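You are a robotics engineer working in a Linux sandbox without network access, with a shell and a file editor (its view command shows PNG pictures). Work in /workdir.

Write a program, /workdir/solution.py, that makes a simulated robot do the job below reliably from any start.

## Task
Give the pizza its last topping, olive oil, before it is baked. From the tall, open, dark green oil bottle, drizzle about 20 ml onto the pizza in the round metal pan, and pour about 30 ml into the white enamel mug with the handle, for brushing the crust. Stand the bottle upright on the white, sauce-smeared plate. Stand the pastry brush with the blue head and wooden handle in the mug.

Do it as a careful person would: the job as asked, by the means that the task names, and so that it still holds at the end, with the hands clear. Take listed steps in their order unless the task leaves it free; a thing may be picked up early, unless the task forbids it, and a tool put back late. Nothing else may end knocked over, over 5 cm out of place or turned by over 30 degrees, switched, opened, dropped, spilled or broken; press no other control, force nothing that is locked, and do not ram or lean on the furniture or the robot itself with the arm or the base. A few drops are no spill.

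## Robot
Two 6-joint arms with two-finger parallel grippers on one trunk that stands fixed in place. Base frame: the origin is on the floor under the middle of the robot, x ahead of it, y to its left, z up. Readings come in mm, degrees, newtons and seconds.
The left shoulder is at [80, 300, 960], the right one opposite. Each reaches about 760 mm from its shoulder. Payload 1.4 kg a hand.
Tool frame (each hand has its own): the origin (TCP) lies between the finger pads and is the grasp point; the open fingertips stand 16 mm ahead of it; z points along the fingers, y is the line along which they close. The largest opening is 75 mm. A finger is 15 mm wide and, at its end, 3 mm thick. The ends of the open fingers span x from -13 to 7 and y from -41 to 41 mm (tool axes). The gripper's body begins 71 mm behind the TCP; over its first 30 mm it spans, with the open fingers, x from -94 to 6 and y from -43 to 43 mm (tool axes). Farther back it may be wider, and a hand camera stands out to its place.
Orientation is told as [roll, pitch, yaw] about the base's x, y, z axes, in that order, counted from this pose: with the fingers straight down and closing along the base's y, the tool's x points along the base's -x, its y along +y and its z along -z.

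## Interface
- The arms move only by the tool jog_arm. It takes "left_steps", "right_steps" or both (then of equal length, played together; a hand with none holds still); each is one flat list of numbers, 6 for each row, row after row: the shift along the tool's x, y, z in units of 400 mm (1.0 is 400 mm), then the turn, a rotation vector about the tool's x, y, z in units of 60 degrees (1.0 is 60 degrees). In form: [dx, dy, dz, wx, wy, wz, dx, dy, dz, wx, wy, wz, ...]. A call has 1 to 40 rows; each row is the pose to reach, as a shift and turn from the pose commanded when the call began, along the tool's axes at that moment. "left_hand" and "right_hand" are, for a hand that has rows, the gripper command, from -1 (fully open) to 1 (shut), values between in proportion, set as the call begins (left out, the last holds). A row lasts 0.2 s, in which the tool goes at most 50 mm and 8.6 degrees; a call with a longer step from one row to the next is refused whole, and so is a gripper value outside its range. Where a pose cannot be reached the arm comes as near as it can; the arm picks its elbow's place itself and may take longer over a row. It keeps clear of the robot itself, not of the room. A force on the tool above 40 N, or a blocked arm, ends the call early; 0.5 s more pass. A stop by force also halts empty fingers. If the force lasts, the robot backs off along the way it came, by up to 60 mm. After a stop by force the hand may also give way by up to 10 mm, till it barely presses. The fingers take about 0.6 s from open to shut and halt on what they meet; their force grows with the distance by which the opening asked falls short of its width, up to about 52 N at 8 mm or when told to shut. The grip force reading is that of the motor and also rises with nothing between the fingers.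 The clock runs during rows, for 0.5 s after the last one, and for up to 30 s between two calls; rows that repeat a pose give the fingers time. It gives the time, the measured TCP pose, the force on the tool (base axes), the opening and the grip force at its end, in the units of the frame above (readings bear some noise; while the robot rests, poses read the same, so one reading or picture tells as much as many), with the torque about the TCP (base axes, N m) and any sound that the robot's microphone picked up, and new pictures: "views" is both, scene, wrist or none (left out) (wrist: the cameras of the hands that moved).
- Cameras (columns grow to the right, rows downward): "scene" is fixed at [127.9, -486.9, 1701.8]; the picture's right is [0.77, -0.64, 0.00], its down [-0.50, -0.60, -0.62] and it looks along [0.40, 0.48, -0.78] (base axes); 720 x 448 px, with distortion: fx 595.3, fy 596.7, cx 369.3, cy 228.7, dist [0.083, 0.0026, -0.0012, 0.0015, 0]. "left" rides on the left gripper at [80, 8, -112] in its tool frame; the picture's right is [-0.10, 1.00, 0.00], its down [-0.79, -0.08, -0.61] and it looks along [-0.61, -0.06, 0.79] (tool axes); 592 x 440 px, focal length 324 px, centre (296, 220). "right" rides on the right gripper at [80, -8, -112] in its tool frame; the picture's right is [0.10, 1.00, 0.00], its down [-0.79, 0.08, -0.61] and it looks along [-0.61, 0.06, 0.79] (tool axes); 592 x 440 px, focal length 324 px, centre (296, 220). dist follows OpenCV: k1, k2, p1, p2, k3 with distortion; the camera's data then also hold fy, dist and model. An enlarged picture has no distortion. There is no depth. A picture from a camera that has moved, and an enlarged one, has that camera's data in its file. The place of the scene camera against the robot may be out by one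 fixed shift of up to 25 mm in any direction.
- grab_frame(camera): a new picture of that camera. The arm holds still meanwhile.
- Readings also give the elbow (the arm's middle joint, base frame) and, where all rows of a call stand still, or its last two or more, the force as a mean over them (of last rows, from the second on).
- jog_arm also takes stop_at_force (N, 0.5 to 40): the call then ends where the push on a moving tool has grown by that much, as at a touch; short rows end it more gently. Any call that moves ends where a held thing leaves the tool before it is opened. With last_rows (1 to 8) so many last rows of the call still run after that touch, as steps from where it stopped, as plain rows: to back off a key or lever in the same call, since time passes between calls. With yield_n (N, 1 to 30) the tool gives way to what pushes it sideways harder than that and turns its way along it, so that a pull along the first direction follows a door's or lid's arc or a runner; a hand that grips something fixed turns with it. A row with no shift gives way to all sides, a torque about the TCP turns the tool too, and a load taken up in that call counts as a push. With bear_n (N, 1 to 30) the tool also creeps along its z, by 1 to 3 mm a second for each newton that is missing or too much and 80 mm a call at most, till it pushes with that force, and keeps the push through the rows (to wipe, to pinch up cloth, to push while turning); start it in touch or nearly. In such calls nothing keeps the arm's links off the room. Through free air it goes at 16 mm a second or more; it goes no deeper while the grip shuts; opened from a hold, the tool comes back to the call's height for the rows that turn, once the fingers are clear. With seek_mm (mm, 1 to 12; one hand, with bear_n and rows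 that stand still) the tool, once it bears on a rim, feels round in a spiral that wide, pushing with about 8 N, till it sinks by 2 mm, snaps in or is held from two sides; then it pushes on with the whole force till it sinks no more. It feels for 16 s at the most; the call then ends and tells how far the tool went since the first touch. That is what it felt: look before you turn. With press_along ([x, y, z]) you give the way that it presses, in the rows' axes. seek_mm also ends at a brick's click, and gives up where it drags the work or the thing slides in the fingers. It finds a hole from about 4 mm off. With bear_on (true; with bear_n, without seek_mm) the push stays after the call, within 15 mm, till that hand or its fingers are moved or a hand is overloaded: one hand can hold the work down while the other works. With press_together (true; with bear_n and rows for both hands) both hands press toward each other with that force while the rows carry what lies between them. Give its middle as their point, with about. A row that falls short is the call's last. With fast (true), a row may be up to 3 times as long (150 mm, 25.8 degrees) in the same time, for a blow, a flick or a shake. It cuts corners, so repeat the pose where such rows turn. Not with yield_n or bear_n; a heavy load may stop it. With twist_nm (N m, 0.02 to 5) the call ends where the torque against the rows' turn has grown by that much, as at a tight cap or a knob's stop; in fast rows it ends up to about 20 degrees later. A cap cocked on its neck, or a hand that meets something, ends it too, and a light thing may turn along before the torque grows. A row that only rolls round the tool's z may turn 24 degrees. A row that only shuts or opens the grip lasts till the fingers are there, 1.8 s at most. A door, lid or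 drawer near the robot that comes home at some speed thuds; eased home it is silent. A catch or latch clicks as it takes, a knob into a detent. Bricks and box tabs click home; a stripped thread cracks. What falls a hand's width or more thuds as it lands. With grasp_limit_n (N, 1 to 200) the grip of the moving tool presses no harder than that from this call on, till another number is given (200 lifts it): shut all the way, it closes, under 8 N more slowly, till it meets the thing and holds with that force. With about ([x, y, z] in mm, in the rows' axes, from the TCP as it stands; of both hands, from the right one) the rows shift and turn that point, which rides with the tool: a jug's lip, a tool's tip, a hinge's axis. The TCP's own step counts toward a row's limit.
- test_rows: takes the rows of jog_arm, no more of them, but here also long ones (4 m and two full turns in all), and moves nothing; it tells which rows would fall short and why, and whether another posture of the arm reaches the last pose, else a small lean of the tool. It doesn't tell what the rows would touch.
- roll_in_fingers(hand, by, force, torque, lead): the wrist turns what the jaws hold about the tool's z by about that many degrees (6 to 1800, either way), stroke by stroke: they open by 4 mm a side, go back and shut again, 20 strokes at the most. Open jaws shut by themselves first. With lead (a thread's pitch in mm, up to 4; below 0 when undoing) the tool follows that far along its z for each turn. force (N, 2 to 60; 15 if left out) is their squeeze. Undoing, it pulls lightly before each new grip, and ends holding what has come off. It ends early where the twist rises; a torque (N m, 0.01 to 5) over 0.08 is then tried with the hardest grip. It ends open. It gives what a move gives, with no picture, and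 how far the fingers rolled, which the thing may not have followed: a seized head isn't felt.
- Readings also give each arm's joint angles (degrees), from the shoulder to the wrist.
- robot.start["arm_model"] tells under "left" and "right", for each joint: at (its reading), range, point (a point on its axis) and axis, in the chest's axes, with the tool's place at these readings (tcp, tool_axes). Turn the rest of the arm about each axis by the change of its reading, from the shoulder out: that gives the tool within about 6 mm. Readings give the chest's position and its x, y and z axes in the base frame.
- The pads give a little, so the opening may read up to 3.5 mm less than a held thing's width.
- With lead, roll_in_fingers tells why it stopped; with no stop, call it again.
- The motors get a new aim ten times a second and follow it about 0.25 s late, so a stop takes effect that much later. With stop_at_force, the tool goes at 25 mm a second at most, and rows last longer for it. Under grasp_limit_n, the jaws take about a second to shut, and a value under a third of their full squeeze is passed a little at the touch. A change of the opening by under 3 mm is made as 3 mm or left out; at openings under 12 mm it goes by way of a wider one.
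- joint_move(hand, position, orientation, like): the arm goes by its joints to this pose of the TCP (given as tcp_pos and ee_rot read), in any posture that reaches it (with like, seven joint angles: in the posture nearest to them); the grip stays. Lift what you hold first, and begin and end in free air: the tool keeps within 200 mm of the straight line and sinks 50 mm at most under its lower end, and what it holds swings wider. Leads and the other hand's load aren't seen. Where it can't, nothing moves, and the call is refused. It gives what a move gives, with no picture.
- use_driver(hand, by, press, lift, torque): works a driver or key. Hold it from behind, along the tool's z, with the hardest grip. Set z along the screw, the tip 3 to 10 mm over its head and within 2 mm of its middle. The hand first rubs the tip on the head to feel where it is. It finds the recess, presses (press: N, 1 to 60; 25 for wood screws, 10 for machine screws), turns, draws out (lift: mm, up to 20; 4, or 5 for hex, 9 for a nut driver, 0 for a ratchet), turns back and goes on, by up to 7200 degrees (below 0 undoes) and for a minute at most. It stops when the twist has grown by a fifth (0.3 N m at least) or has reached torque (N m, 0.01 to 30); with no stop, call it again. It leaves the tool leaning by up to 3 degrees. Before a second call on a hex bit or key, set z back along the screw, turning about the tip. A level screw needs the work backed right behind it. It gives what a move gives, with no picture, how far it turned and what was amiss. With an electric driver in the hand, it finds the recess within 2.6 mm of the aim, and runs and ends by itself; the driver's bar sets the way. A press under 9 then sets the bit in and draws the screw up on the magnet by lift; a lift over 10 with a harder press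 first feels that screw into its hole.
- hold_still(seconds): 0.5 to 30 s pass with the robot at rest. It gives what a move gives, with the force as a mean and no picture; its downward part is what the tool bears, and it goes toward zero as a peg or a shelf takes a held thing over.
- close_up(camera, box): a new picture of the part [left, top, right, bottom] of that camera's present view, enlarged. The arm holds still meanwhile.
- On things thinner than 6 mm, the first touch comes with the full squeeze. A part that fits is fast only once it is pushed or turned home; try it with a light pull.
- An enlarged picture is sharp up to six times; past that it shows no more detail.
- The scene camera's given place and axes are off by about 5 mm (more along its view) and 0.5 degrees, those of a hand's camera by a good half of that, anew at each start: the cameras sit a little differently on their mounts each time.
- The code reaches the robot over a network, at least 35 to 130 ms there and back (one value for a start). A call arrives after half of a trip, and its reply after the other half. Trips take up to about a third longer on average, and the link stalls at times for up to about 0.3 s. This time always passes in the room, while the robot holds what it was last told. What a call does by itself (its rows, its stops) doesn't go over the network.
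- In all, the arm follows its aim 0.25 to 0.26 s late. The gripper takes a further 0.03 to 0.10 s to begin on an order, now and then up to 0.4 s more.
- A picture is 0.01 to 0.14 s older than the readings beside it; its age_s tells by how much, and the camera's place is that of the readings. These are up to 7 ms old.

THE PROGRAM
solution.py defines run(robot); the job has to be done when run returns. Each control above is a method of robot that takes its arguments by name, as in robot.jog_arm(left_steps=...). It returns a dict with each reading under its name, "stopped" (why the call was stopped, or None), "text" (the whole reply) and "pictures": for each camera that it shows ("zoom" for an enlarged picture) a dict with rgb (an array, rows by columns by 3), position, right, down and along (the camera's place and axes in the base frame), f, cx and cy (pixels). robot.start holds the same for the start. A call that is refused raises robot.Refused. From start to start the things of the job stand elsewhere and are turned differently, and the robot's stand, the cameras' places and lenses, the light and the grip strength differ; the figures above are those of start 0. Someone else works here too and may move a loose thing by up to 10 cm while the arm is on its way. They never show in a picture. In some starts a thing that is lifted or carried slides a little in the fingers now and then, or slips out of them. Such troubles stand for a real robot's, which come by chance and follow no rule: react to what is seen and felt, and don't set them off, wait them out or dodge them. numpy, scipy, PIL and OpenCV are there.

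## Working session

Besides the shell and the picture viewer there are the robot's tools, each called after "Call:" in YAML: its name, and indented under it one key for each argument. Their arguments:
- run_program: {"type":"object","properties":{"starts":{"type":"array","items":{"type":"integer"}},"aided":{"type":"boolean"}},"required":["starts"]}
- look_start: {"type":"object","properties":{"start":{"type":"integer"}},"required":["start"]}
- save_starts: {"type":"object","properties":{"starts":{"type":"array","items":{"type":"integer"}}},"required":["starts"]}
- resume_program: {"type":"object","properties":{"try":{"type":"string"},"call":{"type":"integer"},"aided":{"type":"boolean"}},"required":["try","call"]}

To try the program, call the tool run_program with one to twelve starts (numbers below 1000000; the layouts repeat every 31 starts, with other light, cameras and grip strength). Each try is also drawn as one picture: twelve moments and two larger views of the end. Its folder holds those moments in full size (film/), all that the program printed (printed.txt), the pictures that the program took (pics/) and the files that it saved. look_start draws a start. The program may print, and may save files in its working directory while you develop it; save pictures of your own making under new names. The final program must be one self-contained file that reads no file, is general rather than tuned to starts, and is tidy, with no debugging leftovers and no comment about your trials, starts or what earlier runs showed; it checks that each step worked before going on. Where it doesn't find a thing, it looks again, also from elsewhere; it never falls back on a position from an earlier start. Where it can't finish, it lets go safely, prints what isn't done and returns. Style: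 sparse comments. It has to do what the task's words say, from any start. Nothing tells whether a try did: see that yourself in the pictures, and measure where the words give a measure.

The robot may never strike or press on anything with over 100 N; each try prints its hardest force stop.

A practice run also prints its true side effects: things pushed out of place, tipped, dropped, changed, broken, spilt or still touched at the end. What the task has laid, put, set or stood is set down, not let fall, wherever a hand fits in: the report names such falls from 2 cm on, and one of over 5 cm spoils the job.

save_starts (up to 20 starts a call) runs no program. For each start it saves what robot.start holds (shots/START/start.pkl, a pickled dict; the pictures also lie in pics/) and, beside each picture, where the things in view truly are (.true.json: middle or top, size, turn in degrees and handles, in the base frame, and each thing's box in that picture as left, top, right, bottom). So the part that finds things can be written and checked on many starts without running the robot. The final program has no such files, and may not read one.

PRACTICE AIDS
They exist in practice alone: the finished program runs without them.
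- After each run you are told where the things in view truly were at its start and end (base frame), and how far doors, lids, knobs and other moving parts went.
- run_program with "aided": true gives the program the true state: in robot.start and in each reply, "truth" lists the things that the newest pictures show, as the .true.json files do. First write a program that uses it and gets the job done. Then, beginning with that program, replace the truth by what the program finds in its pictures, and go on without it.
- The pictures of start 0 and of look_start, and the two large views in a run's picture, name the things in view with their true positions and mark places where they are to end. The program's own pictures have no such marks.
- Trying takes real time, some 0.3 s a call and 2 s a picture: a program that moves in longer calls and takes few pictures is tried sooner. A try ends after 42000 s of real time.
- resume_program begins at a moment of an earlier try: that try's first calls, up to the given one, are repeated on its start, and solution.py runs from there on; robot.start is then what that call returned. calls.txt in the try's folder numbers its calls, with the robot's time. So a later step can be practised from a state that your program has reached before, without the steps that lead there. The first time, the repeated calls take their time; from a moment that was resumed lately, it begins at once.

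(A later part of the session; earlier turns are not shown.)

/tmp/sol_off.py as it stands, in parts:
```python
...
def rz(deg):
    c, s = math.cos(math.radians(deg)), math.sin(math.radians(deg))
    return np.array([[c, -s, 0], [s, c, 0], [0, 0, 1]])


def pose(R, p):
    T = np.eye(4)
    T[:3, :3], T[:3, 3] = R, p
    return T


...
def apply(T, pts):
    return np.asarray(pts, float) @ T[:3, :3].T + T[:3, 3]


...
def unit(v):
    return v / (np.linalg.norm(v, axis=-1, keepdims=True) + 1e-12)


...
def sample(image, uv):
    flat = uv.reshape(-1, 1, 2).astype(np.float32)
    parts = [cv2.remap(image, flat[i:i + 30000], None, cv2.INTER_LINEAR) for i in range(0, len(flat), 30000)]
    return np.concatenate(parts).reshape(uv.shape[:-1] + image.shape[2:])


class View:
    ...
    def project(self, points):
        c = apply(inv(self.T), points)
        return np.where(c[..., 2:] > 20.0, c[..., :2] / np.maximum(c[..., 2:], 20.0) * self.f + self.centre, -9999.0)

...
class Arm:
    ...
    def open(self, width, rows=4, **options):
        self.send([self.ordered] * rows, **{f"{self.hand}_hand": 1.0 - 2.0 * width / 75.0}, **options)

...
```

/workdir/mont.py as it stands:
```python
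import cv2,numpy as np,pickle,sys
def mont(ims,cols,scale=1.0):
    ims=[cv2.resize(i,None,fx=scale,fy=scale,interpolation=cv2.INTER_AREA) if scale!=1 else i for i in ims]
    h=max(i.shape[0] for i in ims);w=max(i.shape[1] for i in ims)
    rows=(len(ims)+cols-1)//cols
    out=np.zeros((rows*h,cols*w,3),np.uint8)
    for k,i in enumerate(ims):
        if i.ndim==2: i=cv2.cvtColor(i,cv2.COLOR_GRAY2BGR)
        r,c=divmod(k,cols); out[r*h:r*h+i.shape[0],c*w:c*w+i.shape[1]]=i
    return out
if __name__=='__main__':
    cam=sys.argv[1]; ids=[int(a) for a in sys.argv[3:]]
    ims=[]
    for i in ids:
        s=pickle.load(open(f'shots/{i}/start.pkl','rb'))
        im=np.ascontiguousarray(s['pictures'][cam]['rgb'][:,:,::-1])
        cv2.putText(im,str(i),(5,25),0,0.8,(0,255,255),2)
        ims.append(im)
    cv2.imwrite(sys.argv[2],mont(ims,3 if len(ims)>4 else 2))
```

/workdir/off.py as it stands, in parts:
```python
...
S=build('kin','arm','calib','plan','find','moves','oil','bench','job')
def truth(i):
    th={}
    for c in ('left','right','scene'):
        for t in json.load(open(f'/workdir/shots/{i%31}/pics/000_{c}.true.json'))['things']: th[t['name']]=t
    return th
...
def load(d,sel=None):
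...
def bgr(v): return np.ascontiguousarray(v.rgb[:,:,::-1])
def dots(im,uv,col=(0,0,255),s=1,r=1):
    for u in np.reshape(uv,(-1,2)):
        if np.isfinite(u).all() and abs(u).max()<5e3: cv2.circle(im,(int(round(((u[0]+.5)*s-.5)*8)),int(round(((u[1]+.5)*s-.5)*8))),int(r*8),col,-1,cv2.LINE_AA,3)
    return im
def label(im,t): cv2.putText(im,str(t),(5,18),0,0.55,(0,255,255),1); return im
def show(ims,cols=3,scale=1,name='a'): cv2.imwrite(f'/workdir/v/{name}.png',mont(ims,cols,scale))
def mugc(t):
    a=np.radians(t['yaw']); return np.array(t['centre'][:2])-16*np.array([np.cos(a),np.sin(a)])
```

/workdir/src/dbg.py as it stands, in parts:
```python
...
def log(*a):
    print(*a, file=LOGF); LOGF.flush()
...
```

View /workdir/runs/011_start0/film.png

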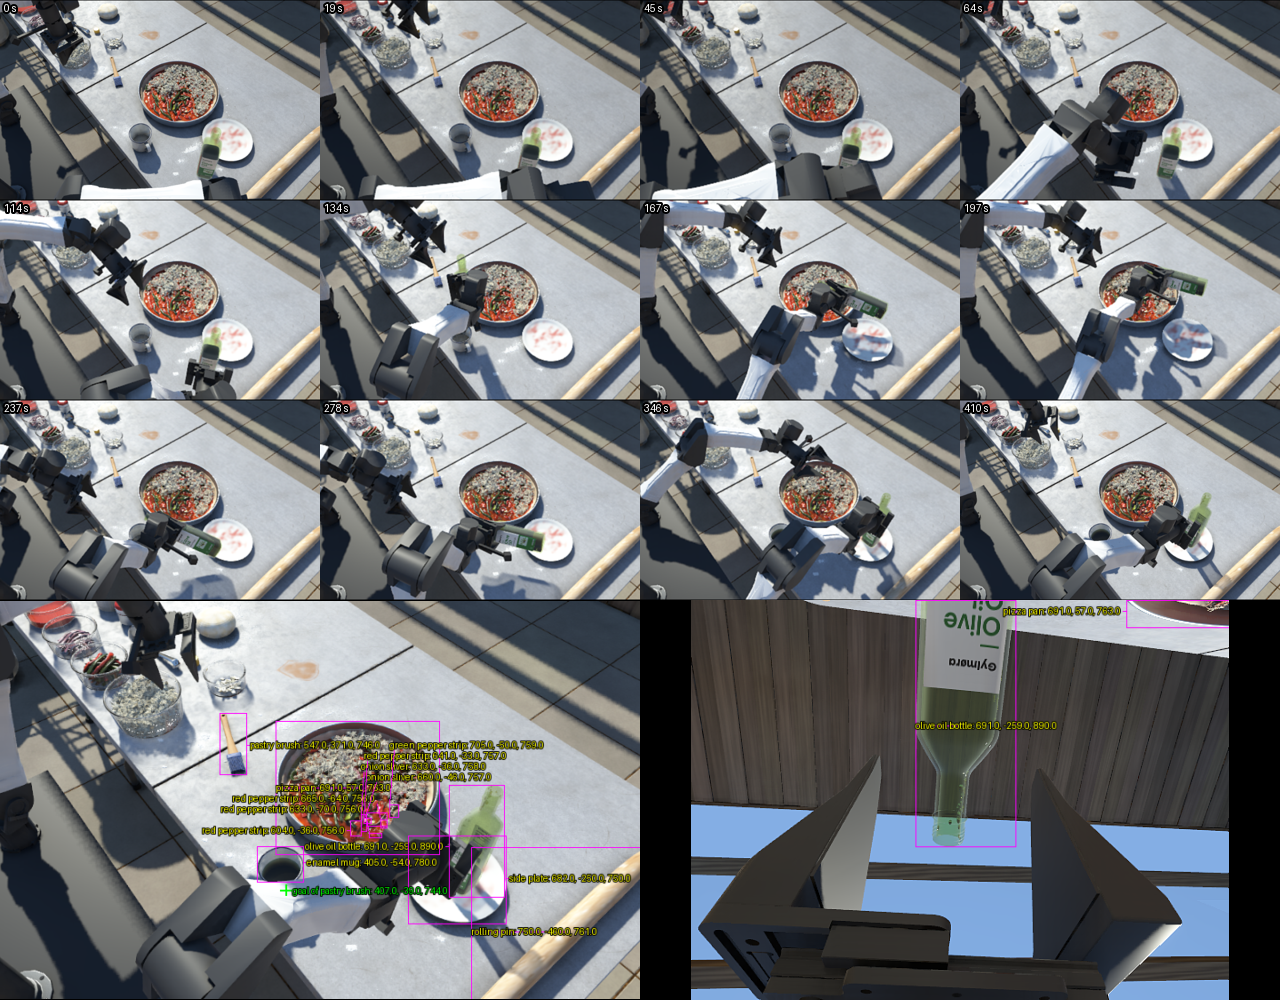

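```bash
cd /workdir; for s in 0 1 19; do echo $s; grep '^pour' runs/011_start$s/log.txt | awk '{printf "%s:%s/%s ",substr($2,1,1),$7,$9} END{print ""}'; done; python - <<'E'
from off import *
rec,A,V=load('0')
N=[(n,k) for t,n,k in rec['notes'] if t=='pour']
sel=[N[i] for i in (10,24,27,29,31,34,40,46)]+[N[i] for i in (60,80,84,90)]
ims=[]
for n,k in sel:
    v=V[n-1]; im=bgr(v); dots(im,v.project(k['lip']+np.outer([0,-15,-45],S.UP)),r=3); ims.append(label(im,f"{n-1} {k['name']} {k['real']:.1f} w{k['w']:.1f}"))
show(ims,4,.7)
print([ (a,b) for a,b in rec['calls'][-1][2].items() if a!='truth' and a!='text'] if rec['calls'][-1][0]!='jog_arm' else '')
print([ (c[0],[k for k in c[2]]) for c in rec['calls'] if c[0]=='close_up'][0], [c[2]['text'] for c in rec['calls'] if c[0]=='close_up'][0][:600])
E
```

```text
0
p:70.78/0.00 p:71.76/0.00 p:72.86/0.00 p:73.83/0.00 p:74.24/0.00 p:74.43/0.00 p:75.15/0.00 p:75.25/0.00 p:75.76/0.00 p:76.10/0.00 p:76.61/0.00 p:77.20/0.00 p:77.17/0.00 p:77.99/0.00 p:77.99/0.00 p:78.46/0.00 p:79.06/0.00 p:79.06/0.00 p:79.44/0.00 p:80.10/0.00 p:80.60/0.00 p:81.23/0.00 p:81.27/0.00 p:81.80/0.00 p:82.18/0.00 p:82.65/0.00 p:83.06/0.00 p:83.28/0.00 p:83.79/0.00 p:84.26/0.00 p:84.57/0.00 p:85.20/0.00 p:85.74/0.00 p:85.74/0.00 p:86.14/0.00 p:86.93/1.20 p:87.73/1.65 p:87.80/2.85 p:87.90/2.70 p:87.91/0.45 p:87.62/0.00 p:87.62/0.00 p:87.69/0.00 p:87.47/0.00 p:87.43/0.00 p:87.35/0.00 p:87.28/0.00 m:70.98/0.00 m:72.20/0.00 m:72.93/0.00 m:74.00/0.00 m:74.19/0.00 m:74.82/0.00 m:75.04/0.00 m:75.36/0.00 m:75.58/0.00 m:76.31/0.00 m:76.93/0.00 m:76.93/0.00 m:77.38/0.00 m:77.95/0.00 m:77.95/0.00 m:78.42/0.00 m:79.08/0.00 m:79.68/0.00 m:79.84/0.00 m:80.18/0.00 m:80.18/0.00 m:80.94/0.00 m:81.73/0.00 m:81.95/0.00 m:82.43/0.00 m:82.67/0.00 m:83.13/0.00 m:83.47/0.00 m:83.78/0.00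 m:84.20/0.00 m:84.60/0.00 m:85.12/0.00 m:85.12/0.00 m:85.58/0.00 m:86.12/0.00 m:86.97/0.00 m:87.36/0.00 m:87.36/0.00 m:88.04/0.00 m:88.26/0.00 m:88.61/0.00 m:89.08/0.00 m:89.71/0.00 m:89.71/0.00 m:90.50/0.00 m:90.85/0.00 m:91.53/0.00 m:92.10/0.00 m:92.69/0.00 m:93.38/0.00 m:93.41/0.00 m:93.81/0.00 m:94.34/0.07 m:95.16/0.15 m:95.16/0.00 m:95.79/0.00 m:96.07/0.00 
1
p:71.01/0.00 p:72.11/0.00 p:72.84/0.00 p:73.64/0.00 p:73.85/0.00 p:74.66/0.00 p:75.09/0.00 p:75.08/0.00 p:75.77/0.00 p:76.11/0.00 p:76.61/0.00 p:77.15/0.00 p:77.24/0.00 p:77.70/0.00 p:78.20/0.00 p:78.20/0.00 p:78.83/0.00 p:79.52/0.00 p:79.62/0.00 p:80.41/0.00 p:80.48/0.00 p:80.67/0.00 p:81.48/0.00 p:81.78/0.00 p:81.88/0.00 p:82.68/0.00 p:82.68/0.00 p:83.56/0.00 p:83.56/0.00 p:83.86/0.00 p:84.83/0.00 p:84.83/0.00 p:85.30/0.00 p:85.76/0.00 p:86.38/0.00 p:86.41/0.00 p:87.11/0.00 p:87.42/0.00 p:87.95/0.00 p:88.37/0.15 p:88.76/0.60 p:89.18/3.15 p:89.49/2.55 p:89.31/0.60 p:89.39/0.15 p:89.34/0.30 p:89.44/0.00 p:89.40/0.00 p:89.58/0.00 p:89.50/0.00 p:89.71/0.00 p:89.68/0.00 m:70.90/0.00 m:71.81/0.00 m:72.71/0.00 m:73.78/0.00 m:74.20/0.00 m:74.72/0.00 m:74.63/0.00 m:75.36/0.00 m:75.52/0.00 m:76.22/0.00 m:76.38/0.00 m:76.90/0.00 m:77.24/0.00 m:77.71/0.00 m:78.08/0.00 m:78.41/0.00 m:78.68/0.00 m:79.39/0.00 m:79.77/0.00 m:79.74/0.00 m:80.46/0.00 m:80.90/0.00 m:81.54/0.00 m:81.58/0.00 m:82.26/0.00 m:82.29/0.00 m:82.84/0.00 m:83.35/0.00 m:84.03/0.00 m:84.48/0.00 m:84.60/0.00 m:84.60/0.00 m:85.30/0.00 m:85.41/0.00 m:86.29/0.00 m:86.29/0.00 m:87.29/0.00 m:87.25/0.00 m:87.43/0.00 m:88.23/0.00 m:88.59/0.00 m:89.04/0.00 m:89.04/0.00 m:89.89/0.00 m:90.47/0.00 m:90.46/0.00 m:91.01/0.00 m:91.49/0.00 m:92.02/0.00 m:92.01/0.00 m:92.92/0.00 m:93.36/0.00 m:93.86/1.05 m:94.15/0.00 m:94.79/1.95 m:94.79/0.30 m:94.79/0.00 m:94.79/0.00 m:94.79/0.00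 m:94.79/0.00 m:94.79/0.00 m:94.79/0.00 m:94.79/0.00 m:94.88/0.00 m:94.88/0.00 
19
p:70.78/0.00 p:71.95/0.00 p:72.80/0.00 p:73.89/0.00 p:74.52/0.00 p:74.81/0.00 p:75.49/0.00 p:75.36/0.00 p:75.85/0.00 p:76.48/0.00 p:76.47/0.00 p:76.90/0.00 p:77.49/0.00 p:77.93/0.00 p:77.93/0.00 p:78.61/0.00 p:79.19/0.00 p:79.37/0.00 p:79.79/0.00 p:80.15/0.00 p:80.88/0.00 p:80.88/0.00 p:81.73/0.00 p:81.73/0.00 p:82.31/0.00 p:82.32/0.00 p:83.10/0.00 p:83.10/0.00 p:83.81/0.00 p:84.19/0.00 p:84.55/0.00 p:85.11/0.15 p:85.66/0.15 p:86.21/0.38 p:86.21/0.38 p:86.94/0.45 p:87.28/3.00 p:87.31/3.90 p:87.34/2.40 p:87.20/0.53 p:87.21/0.00 p:87.25/0.00 p:87.01/0.00 p:87.14/0.00 p:87.17/0.00 p:87.26/0.00 p:87.20/0.00 m:70.38/0.00 m:71.31/0.00 m:72.24/0.00 m:73.43/0.00 m:74.13/0.00 m:74.13/0.00 m:74.84/0.00 m:75.17/0.00 m:75.50/0.00 m:75.76/0.00 m:76.12/0.00 m:76.75/0.00 m:77.18/0.00 m:77.15/0.00 m:77.46/0.00 m:78.15/0.00 m:78.59/0.00 m:78.97/0.00 m:79.38/0.00 m:79.83/0.00 m:80.34/0.00 m:80.34/0.00 m:80.91/0.00 m:81.38/0.00 m:81.96/0.00 m:82.07/0.00 m:82.49/0.00 m:83.29/0.00 m:83.29/0.00 m:83.95/0.00 m:84.36/0.00 m:84.36/0.00 m:85.17/0.00 m:85.56/0.00 m:85.98/0.00 m:86.32/0.00 m:86.95/0.00 m:87.43/0.00 m:87.55/0.00 m:88.24/0.00 m:88.24/0.00 m:88.82/0.00 m:89.01/0.00 m:89.85/0.45 m:90.42/0.07 m:90.53/0.30 m:90.53/0.22 m:90.53/0.15 m:90.53/0.00 m:90.62/0.00 m:90.62/0.00 m:90.62/0.00 m:90.62/0.00 m:90.62/0.00 m:90.62/0.00 m:90.62/0.00 
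[('stopped', None), ('taken', '')]
('close_up', ['stopped', 'text', '2.00 times; it has an f, cx and cy of its own', 'truth']) 2.00 times; it has an f, cx and cy of its own
```

View /workdir/v/a.png

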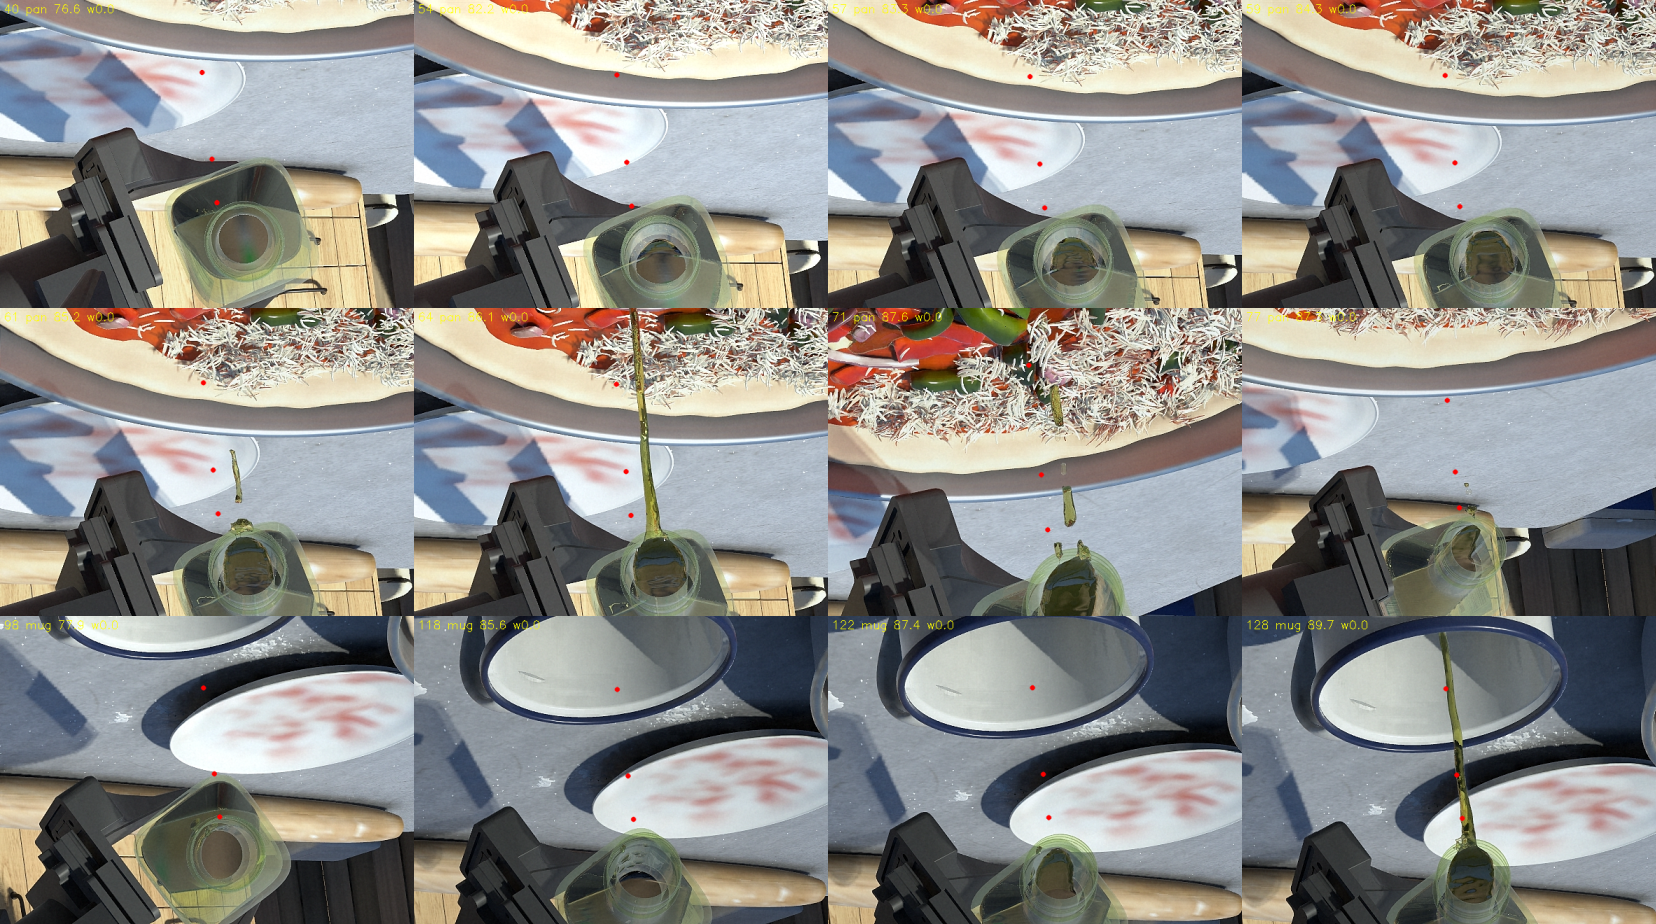

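```bash
cd /workdir; python - <<'E'
from off import *
ims=[]
for st in ('0','1','19'):
    rec,A,V=load(st)
    G=[(n,k) for t,n,k in rec['notes'] if t=='gauge']
    for j,(n,k) in enumerate(G):
        if j==0: ims.append(label(bgr(V[n]),f'{st} wide'))
        ims.append(label(bgr(V[n+1]),f'{st} {j}'))
    N=[(n,k) for t,n,k in rec['notes'] if t=='pour']
    for n,k in N[::18]:
        t=[t for t in V[n-1].truth if t['name']=='olive oil bottle']
        if t: print(st,k['name'],'%.1f'%k['real'],t[0]['tilt'],S.apply(k['B'],[0,0,144])-t[0]['centre'])
    for n,k in G:
        t=[t for t in V[n].truth if t['name']=='olive oil bottle']
        if t: print(st,'gauge',t[0]['tilt'],S.apply(k['B'],[0,0,144])-t[0]['centre'])
show(ims,4,.7)
E
```

```text
0 pan 70.8 72 [-2.4 -0.3 -4.2]
0 pan 79.4 80 [-3.   1.6 -5. ]
0 pan 87.7 88 [-2.6  1.6 -6.6]
0 mug 75.4 76 [-8.5  8.   1.8]
0 mug 82.7 83 [-9.1  9.3 -1.4]
0 mug 89.7 91 [-9.1  9.1 -3.1]
0 gauge 1 [ 6.3 -8.1  4.7]
0 gauge 1 [ 6.5 -7.8  7.4]
0 gauge 1 [ 5.8 -6.9 14.3]
1 pan 71.0 71 [-7.4 -1.5 -1.2]
1 pan 79.6 79 [-7.8 -2.5 -0.8]
1 pan 87.1 87 [-7.  -1.6 -1.9]
1 mug 72.7 73 [-9.5 -2.3  0.6]
1 mug 80.5 80 [-9.2 -1.6 -0.4]
1 mug 87.4 87 [-9.6 -1.2 -0.4]
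1 mug 94.8 95 [-9.1 -1.4 -1.3]
1 gauge 1 [-6.2 -3.6  3.9]
1 gauge 1 [-5.7 -3.3  5.4]
1 gauge 1 [-5.3 -3.2  6.2]
19 pan 70.8 71 [-17.8   5.5  -3.5]
19 pan 79.8 80 [-17.6   6.   -4.5]
19 pan 87.3 87 [-17.8   5.5  -4.6]
19 mug 75.2 75 [-18.2   5.   -1.1]
19 mug 82.1 82 [-19.    6.   -0.9]
19 mug 89.8 90 [-18.9   5.7  -1.3]
19 gauge 1 [-15.1   1.3   2.1]
19 gauge 1 [-15.1   1.6   3.5]
19 gauge 1 [-13.7  -0.5   3. ]
```

View /workdir/v/a.png

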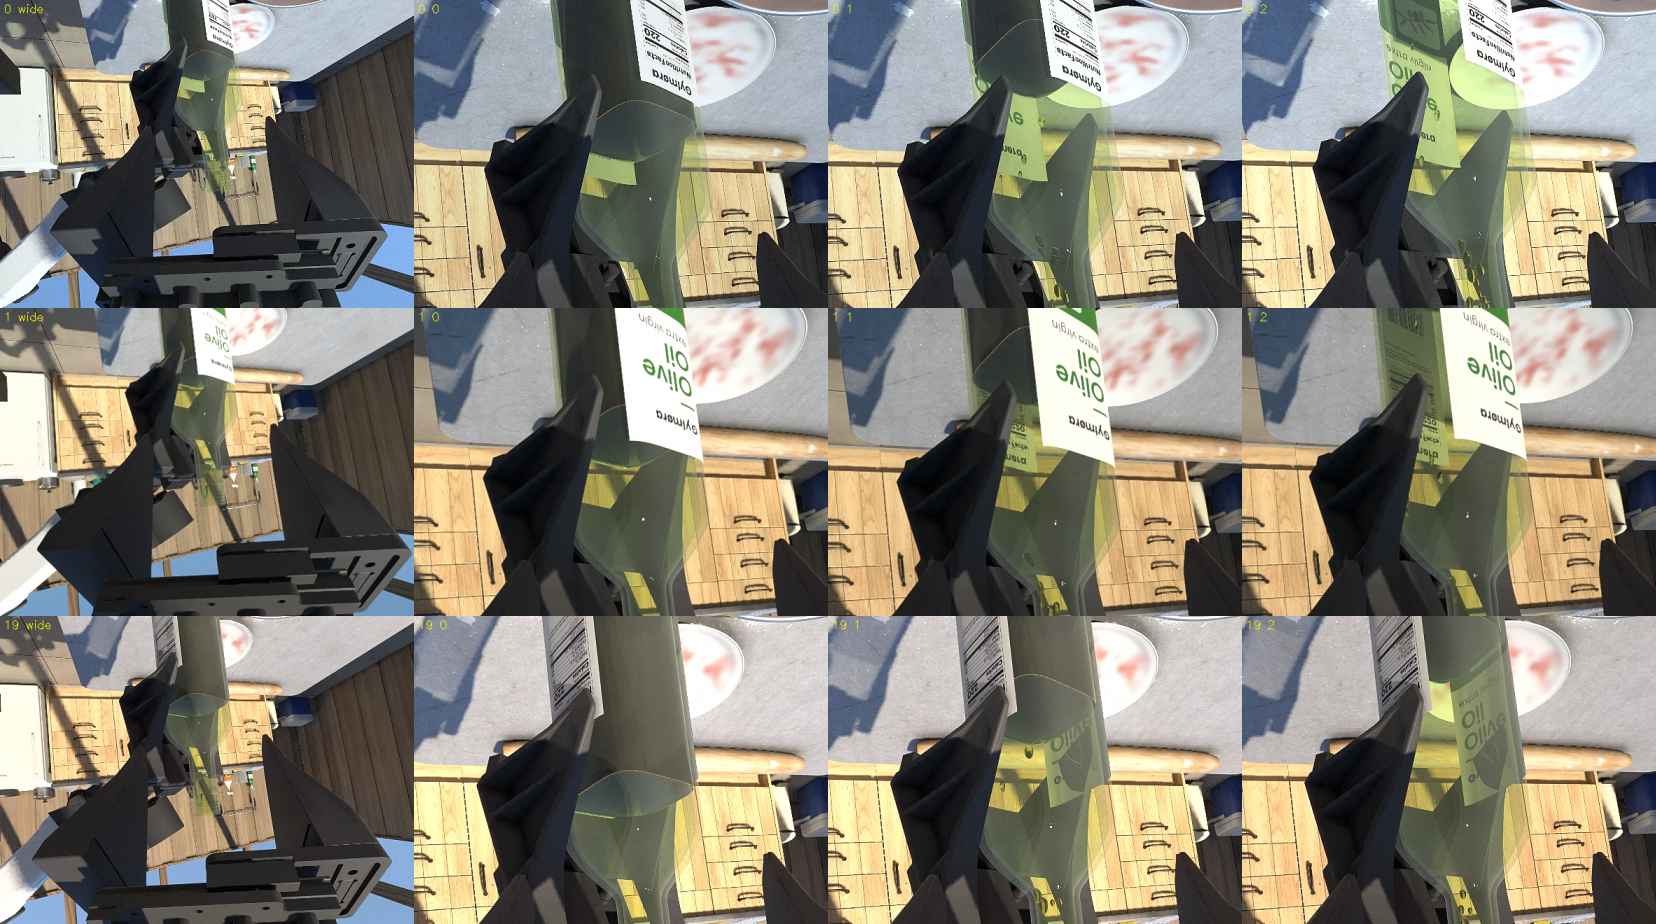

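```bash
cd /workdir; python - <<'E'
from off import *
ims=[]
for st in ('0','1','19'):
    rec,A,V=load(st)
    G=[(n,k) for t,n,k in rec['notes'] if t=='gauge']
    ims.append(label(np.clip(bgr(V[G[0][0]+2])*1.8,0,255).astype(np.uint8),f'{st}'))
for st in ('0','1','19'):
    rec,A,V=load(st)
    G=[(n,k) for t,n,k in rec['notes'] if t=='gauge']
    ims.append(label(np.clip(bgr(V[G[1][0]+1])*1.8,0,255).astype(np.uint8),f'{st}'))
show(ims,3,1)
E
```

```text
(no output)
```

View /workdir/v/a.png

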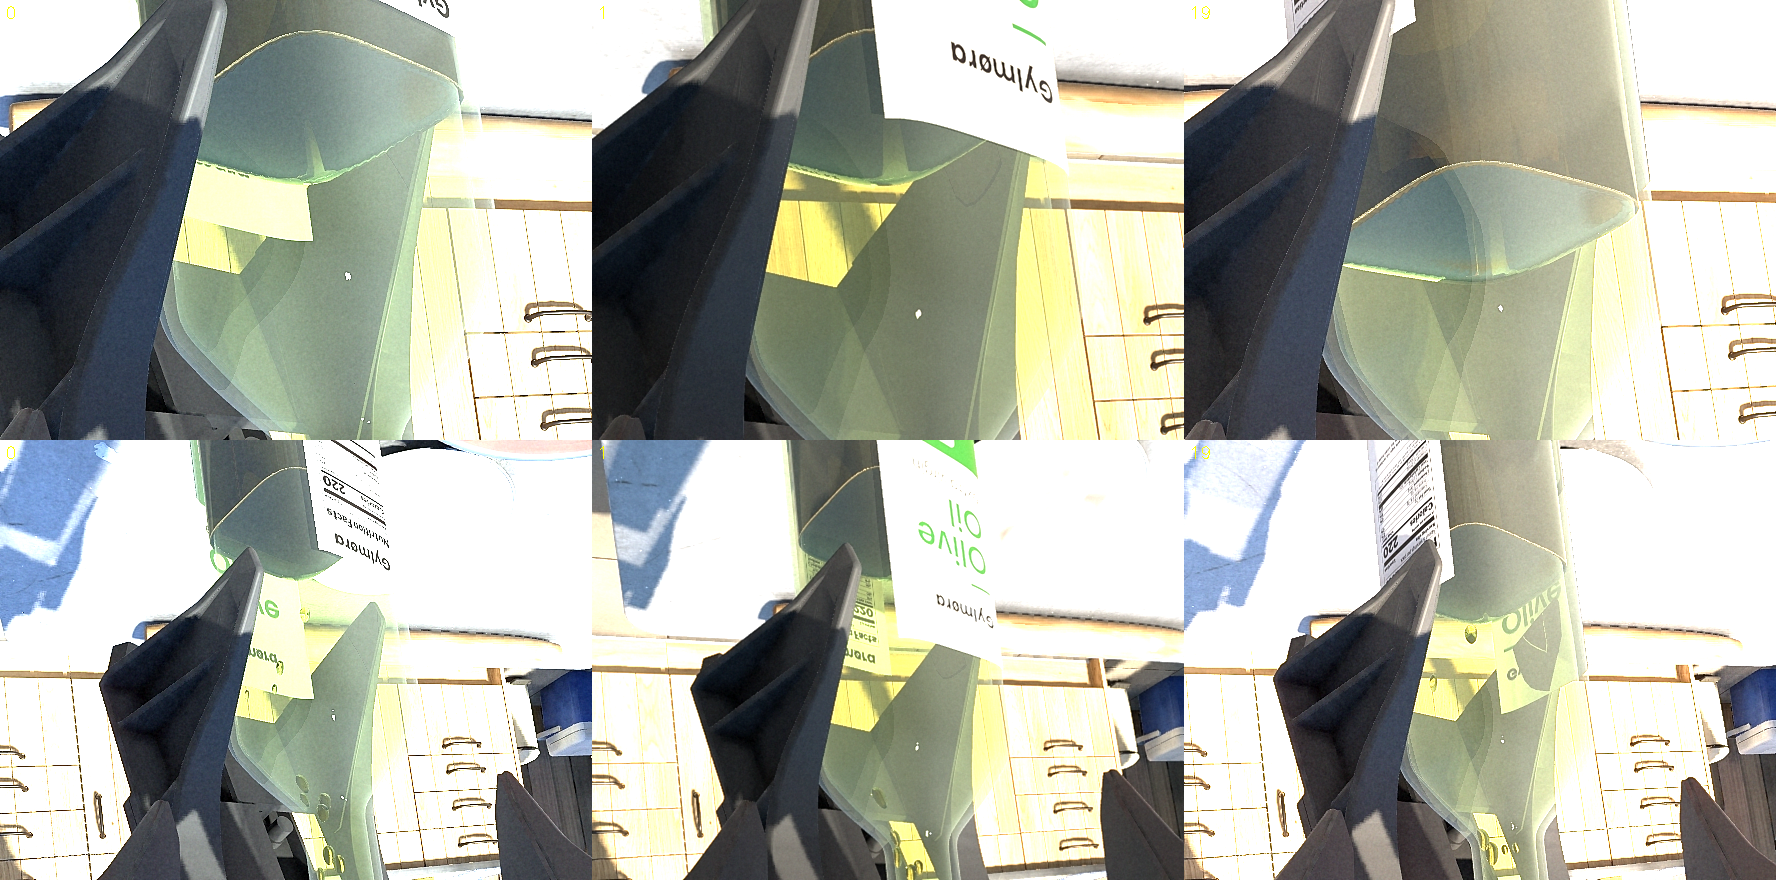

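```bash
cd /workdir; cat > t28.py <<'E'
from off import *
import re
def frame(rec):
    """rigid 2D + z transform true->est from the survey's finds"""
    th=truth(rec['start']); L=open(rec['dir']+'/log.txt').read()
    def get(n): return np.array([float(x) for x in re.search(r"recognise \('%s', array\(\[(.*?)\]"%n,L).group(1).split(',')])
    E=np.array([get(n)[:2] for n in ('pan','plate','mug')]); T=np.array([th['pizza pan']['centre'][:2],th['side plate']['centre'][:2],mugc(th['enamel mug'])])
    a,b=T-T.mean(0),E-E.mean(0); ang=np.degrees(np.arctan2((a[:,0]*b[:,1]-a[:,1]*b[:,0]).sum(),(a*b).sum())); R=S.rz(ang)
    z=float(re.search(r'table ([\d.]+)',L).group(1))
    return S.pose(R,np.r_[E.mean(0),z]-R@np.r_[T.mean(0),740]),ang,(E-T)
if __name__=='__main__':
  for st in sys.argv[1:]:
    rec,A,V=load(st); F,ang,d=frame(rec); print(st,'yaw %.2f'%ang,d.ravel(),F[2,3]); print({h:e.round(1) for h,e in rec['error'].items()})
    last=None
    for t,n,k in rec['notes']:
        if t not in('pour','gauge'): continue
        v=V[n-1] if t=='pour' else V[n]; b=[x for x in v.truth if x['name']=='olive oil bottle']
        key=(t,k.get('name'),int(k.get('real',0)//6))
        if b and (key!=last or t=='gauge'):
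            e=S.apply(F,b[0]['centre'])-S.apply(k['B'],[0,0,144]); ax=k['B'][:3,2]
            print(' ',t,k.get('name',''),'%.1f'%k.get('real',0),b[0]['tilt'],'true-est',e,'in B',e@k['B'][:3,:3])
        last=key
E
python t28.py 0 1 19
```

```text
0 yaw -0.26 [ 7.7 -7.2  6.1 -7.9  7.6 -6.5] 1.1066920955128126
{'left': array([ 0. , -0.4, -0.2, -4.5, -1.8,  1.4, -0.2, -0.1, -0.1, -0.8,  2.5, -2. , -4.4, -2.2,  0.4]), 'right': array([-0.1, -0. , -0.1, -0.7,  1.3, -1.8, -0. , -0.1, -0.1,  0.8,  2.4,  3.6,  4.5,  2.1, -0.4])}
  gauge  0.0 1 true-est [ 1.2  1.4 -3.6] in B [ 0.5  1.8 -3.6]
  pour pan 70.8 72 true-est [ 9.4 -7.4  5.3] in B [ 2.3 -9.6 -8.6]
  pour pan 72.9 74 true-est [ 9.  -8.5  4.7] in B [ 1.7 -8.7 -9.9]
  pour pan 78.5 79 true-est [ 9.2 -8.5  5.6] in B [  1.8  -8.7 -10.5]
  pour pan 84.3 85 true-est [ 9.3 -8.7  6. ] in B [  2.   -8.  -11.4]
  gauge  0.0 1 true-est [ 1.   1.1 -6.3] in B [ 0.5  1.5 -6.3]
  pour mug 71.0 72 true-est [ 14.2 -14.8  -2. ] in B [  0.   -5.5 -19.8]
  pour mug 72.2 73 true-est [ 14.9 -15.5  -1.4] in B [  0.   -6.  -20.7]
  pour mug 78.4 79 true-est [ 14.9 -15.7   0.8] in B [ -0.   -5.9 -20.9]
  pour mug 84.2 85 true-est [ 15.8 -16.    2.4] in B [  0.7  -5.7 -21.9]
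  pour mug 90.5 91 true-est [ 15.2 -16.6   4.8] in B [  0.   -5.3 -22.4]
  pour mug 96.1 97 true-est [ 16.  -16.    7.3] in B [  1.  -6. -23.]
  gauge  0.0 1 true-est [  1.7   0.2 -13.2] in B [  1.5   0.9 -13.2]
1 yaw -0.45 [-3.9 -8.  -7.5 -7.9 -4.9 -6.9] 5.119838650867791
{'left': array([ 0.1, -0.5, -0.5, -2.3, -2.6,  1.9,  0.2, -0. ,  0. , -1. ,  4.4,  4.2, -7.9,  1.8, -0.3]), 'right': array([-0.1, -0.3, -0.1,  3.9,  1.7,  1.8, -0.1,  0.1, -0. ,  1.7,  1.9, -1.8,  8.2, -1.8,  0.3])}
  gauge  0.0 1 true-est [ 0.9 -2.8  1.2] in B [-2.   2.2  1.2]
  pour pan 71.0 71 true-est [ 1.4 -6.6  6.3] in B [-2.8 -7.7 -4.3]
  pour pan 72.1 72 true-est [ 1.7 -6.7  6.1] in B [-2.5 -7.5 -4.7]
  pour pan 78.2 78 true-est [ 1.3 -5.8  6.1] in B [-2.5 -6.8 -4.5]
  pour pan 84.8 84 true-est [ 1.8 -6.1  6.9] in B [-2.1 -7.1 -5.7]
  gauge  0.0 1 true-est [ 0.4 -3.1 -0.3] in B [-1.6  2.6 -0.3]
  pour mug 70.9 71 true-est [ 2.9 -5.5  4. ] in B [-4.2 -4.3 -4.4]
  pour mug 72.7 73 true-est [ 4.  -4.9  4.6] in B [-3.4 -5.2 -4.6]
  pour mug 78.1 78 true-est [ 3.2 -5.3  5.4] in B [-4.3 -5.1 -4.8]
  pour mug 84.0 84 true-est [ 2.6 -4.6  5.1] in B [-3.8 -4.3 -4.7]
  pour mug 90.5 90 true-est [ 3.6 -5.8  6.1] in B [-4.1 -4.6 -6.8]
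  gauge  0.0 1 true-est [-0.  -3.2 -1.1] in B [-1.3  2.9 -1.1]
19 yaw 0.22 [-15.7   2.7 -15.8   0.6 -16.4  -0.5] 3.029984763375751
{'left': array([ 0.2, -0.3,  0.3,  2.6,  0.2, -2.8, -0.2,  0.2,  0.1,  1.8,  1.3,  1.5, -1.4, -0.3, -0.9]), 'right': array([ 0.1,  0.1, -0.1,  3.8,  0.8,  1.1, -0.1, -0.2, -0.1, -0.8,  2. ,  1.4,  1.3,  0.3,  0.9])}
  gauge  0.0 1 true-est [-1.  -0.7  0.9] in B [-1.   0.6  0.9]
  pour pan 70.8 71 true-est [ 2.1 -4.1  6.6] in B [-1.3 -7.6 -2.2]
  pour pan 72.8 73 true-est [ 2.3 -4.1  7.3] in B [-1.3 -8.3 -2.2]
  pour pan 78.6 79 true-est [ 2.3 -5.1  7. ] in B [-1.4 -7.8 -4. ]
  pour pan 84.2 84 true-est [ 1.5 -4.2  6.9] in B [-1.8 -7.1 -3.7]
  gauge  0.0 1 true-est [-1.  -0.9 -0.4] in B [-1.3  0.5 -0.4]
  pour mug 70.4 71 true-est [ 2.5 -4.   2.4] in B [-2.4 -3.1 -3.6]
  pour mug 72.2 73 true-est [ 2.  -4.5  3.2] in B [-3.3 -3.3 -3.5]
  pour mug 78.2 78 true-est [ 2.  -5.2  3.4] in B [-3.6 -3.  -4.5]
  pour mug 84.4 85 true-est [ 2.5 -5.2  3.9] in B [-3.3 -3.2 -5.2]
  pour mug 90.4 91 true-est [ 2.8 -5.4  5.1] in B [-3.5 -3.8 -6. ]
  gauge  0.0 1 true-est [-2.4  1.1  0. ] in B [-0.   2.7  0. ]
```

```bash
cd /workdir; cat > t29.py <<'E'
from off import *
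def patch(v,lip,hw=20,z0=-22,z1=50,step=.4):
    across=S.unit(np.cross(S.UP,lip-v.T[:3,3])); x,z=np.meshgrid(np.arange(-hw,hw,step),np.arange(z0,z1,step))
    return S.sample(v.rgb,v.project(lip+x[...,None]*across-z[...,None]*S.UP))[:,:,::-1].copy()
if __name__=='__main__':
  rows=[]
  for st in ('0','1','19'):
    rec,A,V=load(st)
    for name in ('pan','mug'):
        N=[(n,k) for t,n,k in rec['notes'] if t=='pour' and k['name']==name]
        first={'0pan':29,'1pan':31,'19pan':27,'0mug':37,'1mug':40,'19mug':36}[st+name]
        for n,k in (N[first:first+18]+[N[-1]]*18)[:18]:
            im=patch(V[n-1],k['lip']); cv2.putText(im,'%.1f'%k['real'],(2,12),0,.42,(0,0,255),1); rows.append(im)
  show(rows,18,1)
E
python t29.py
```

```text
(no output)
```

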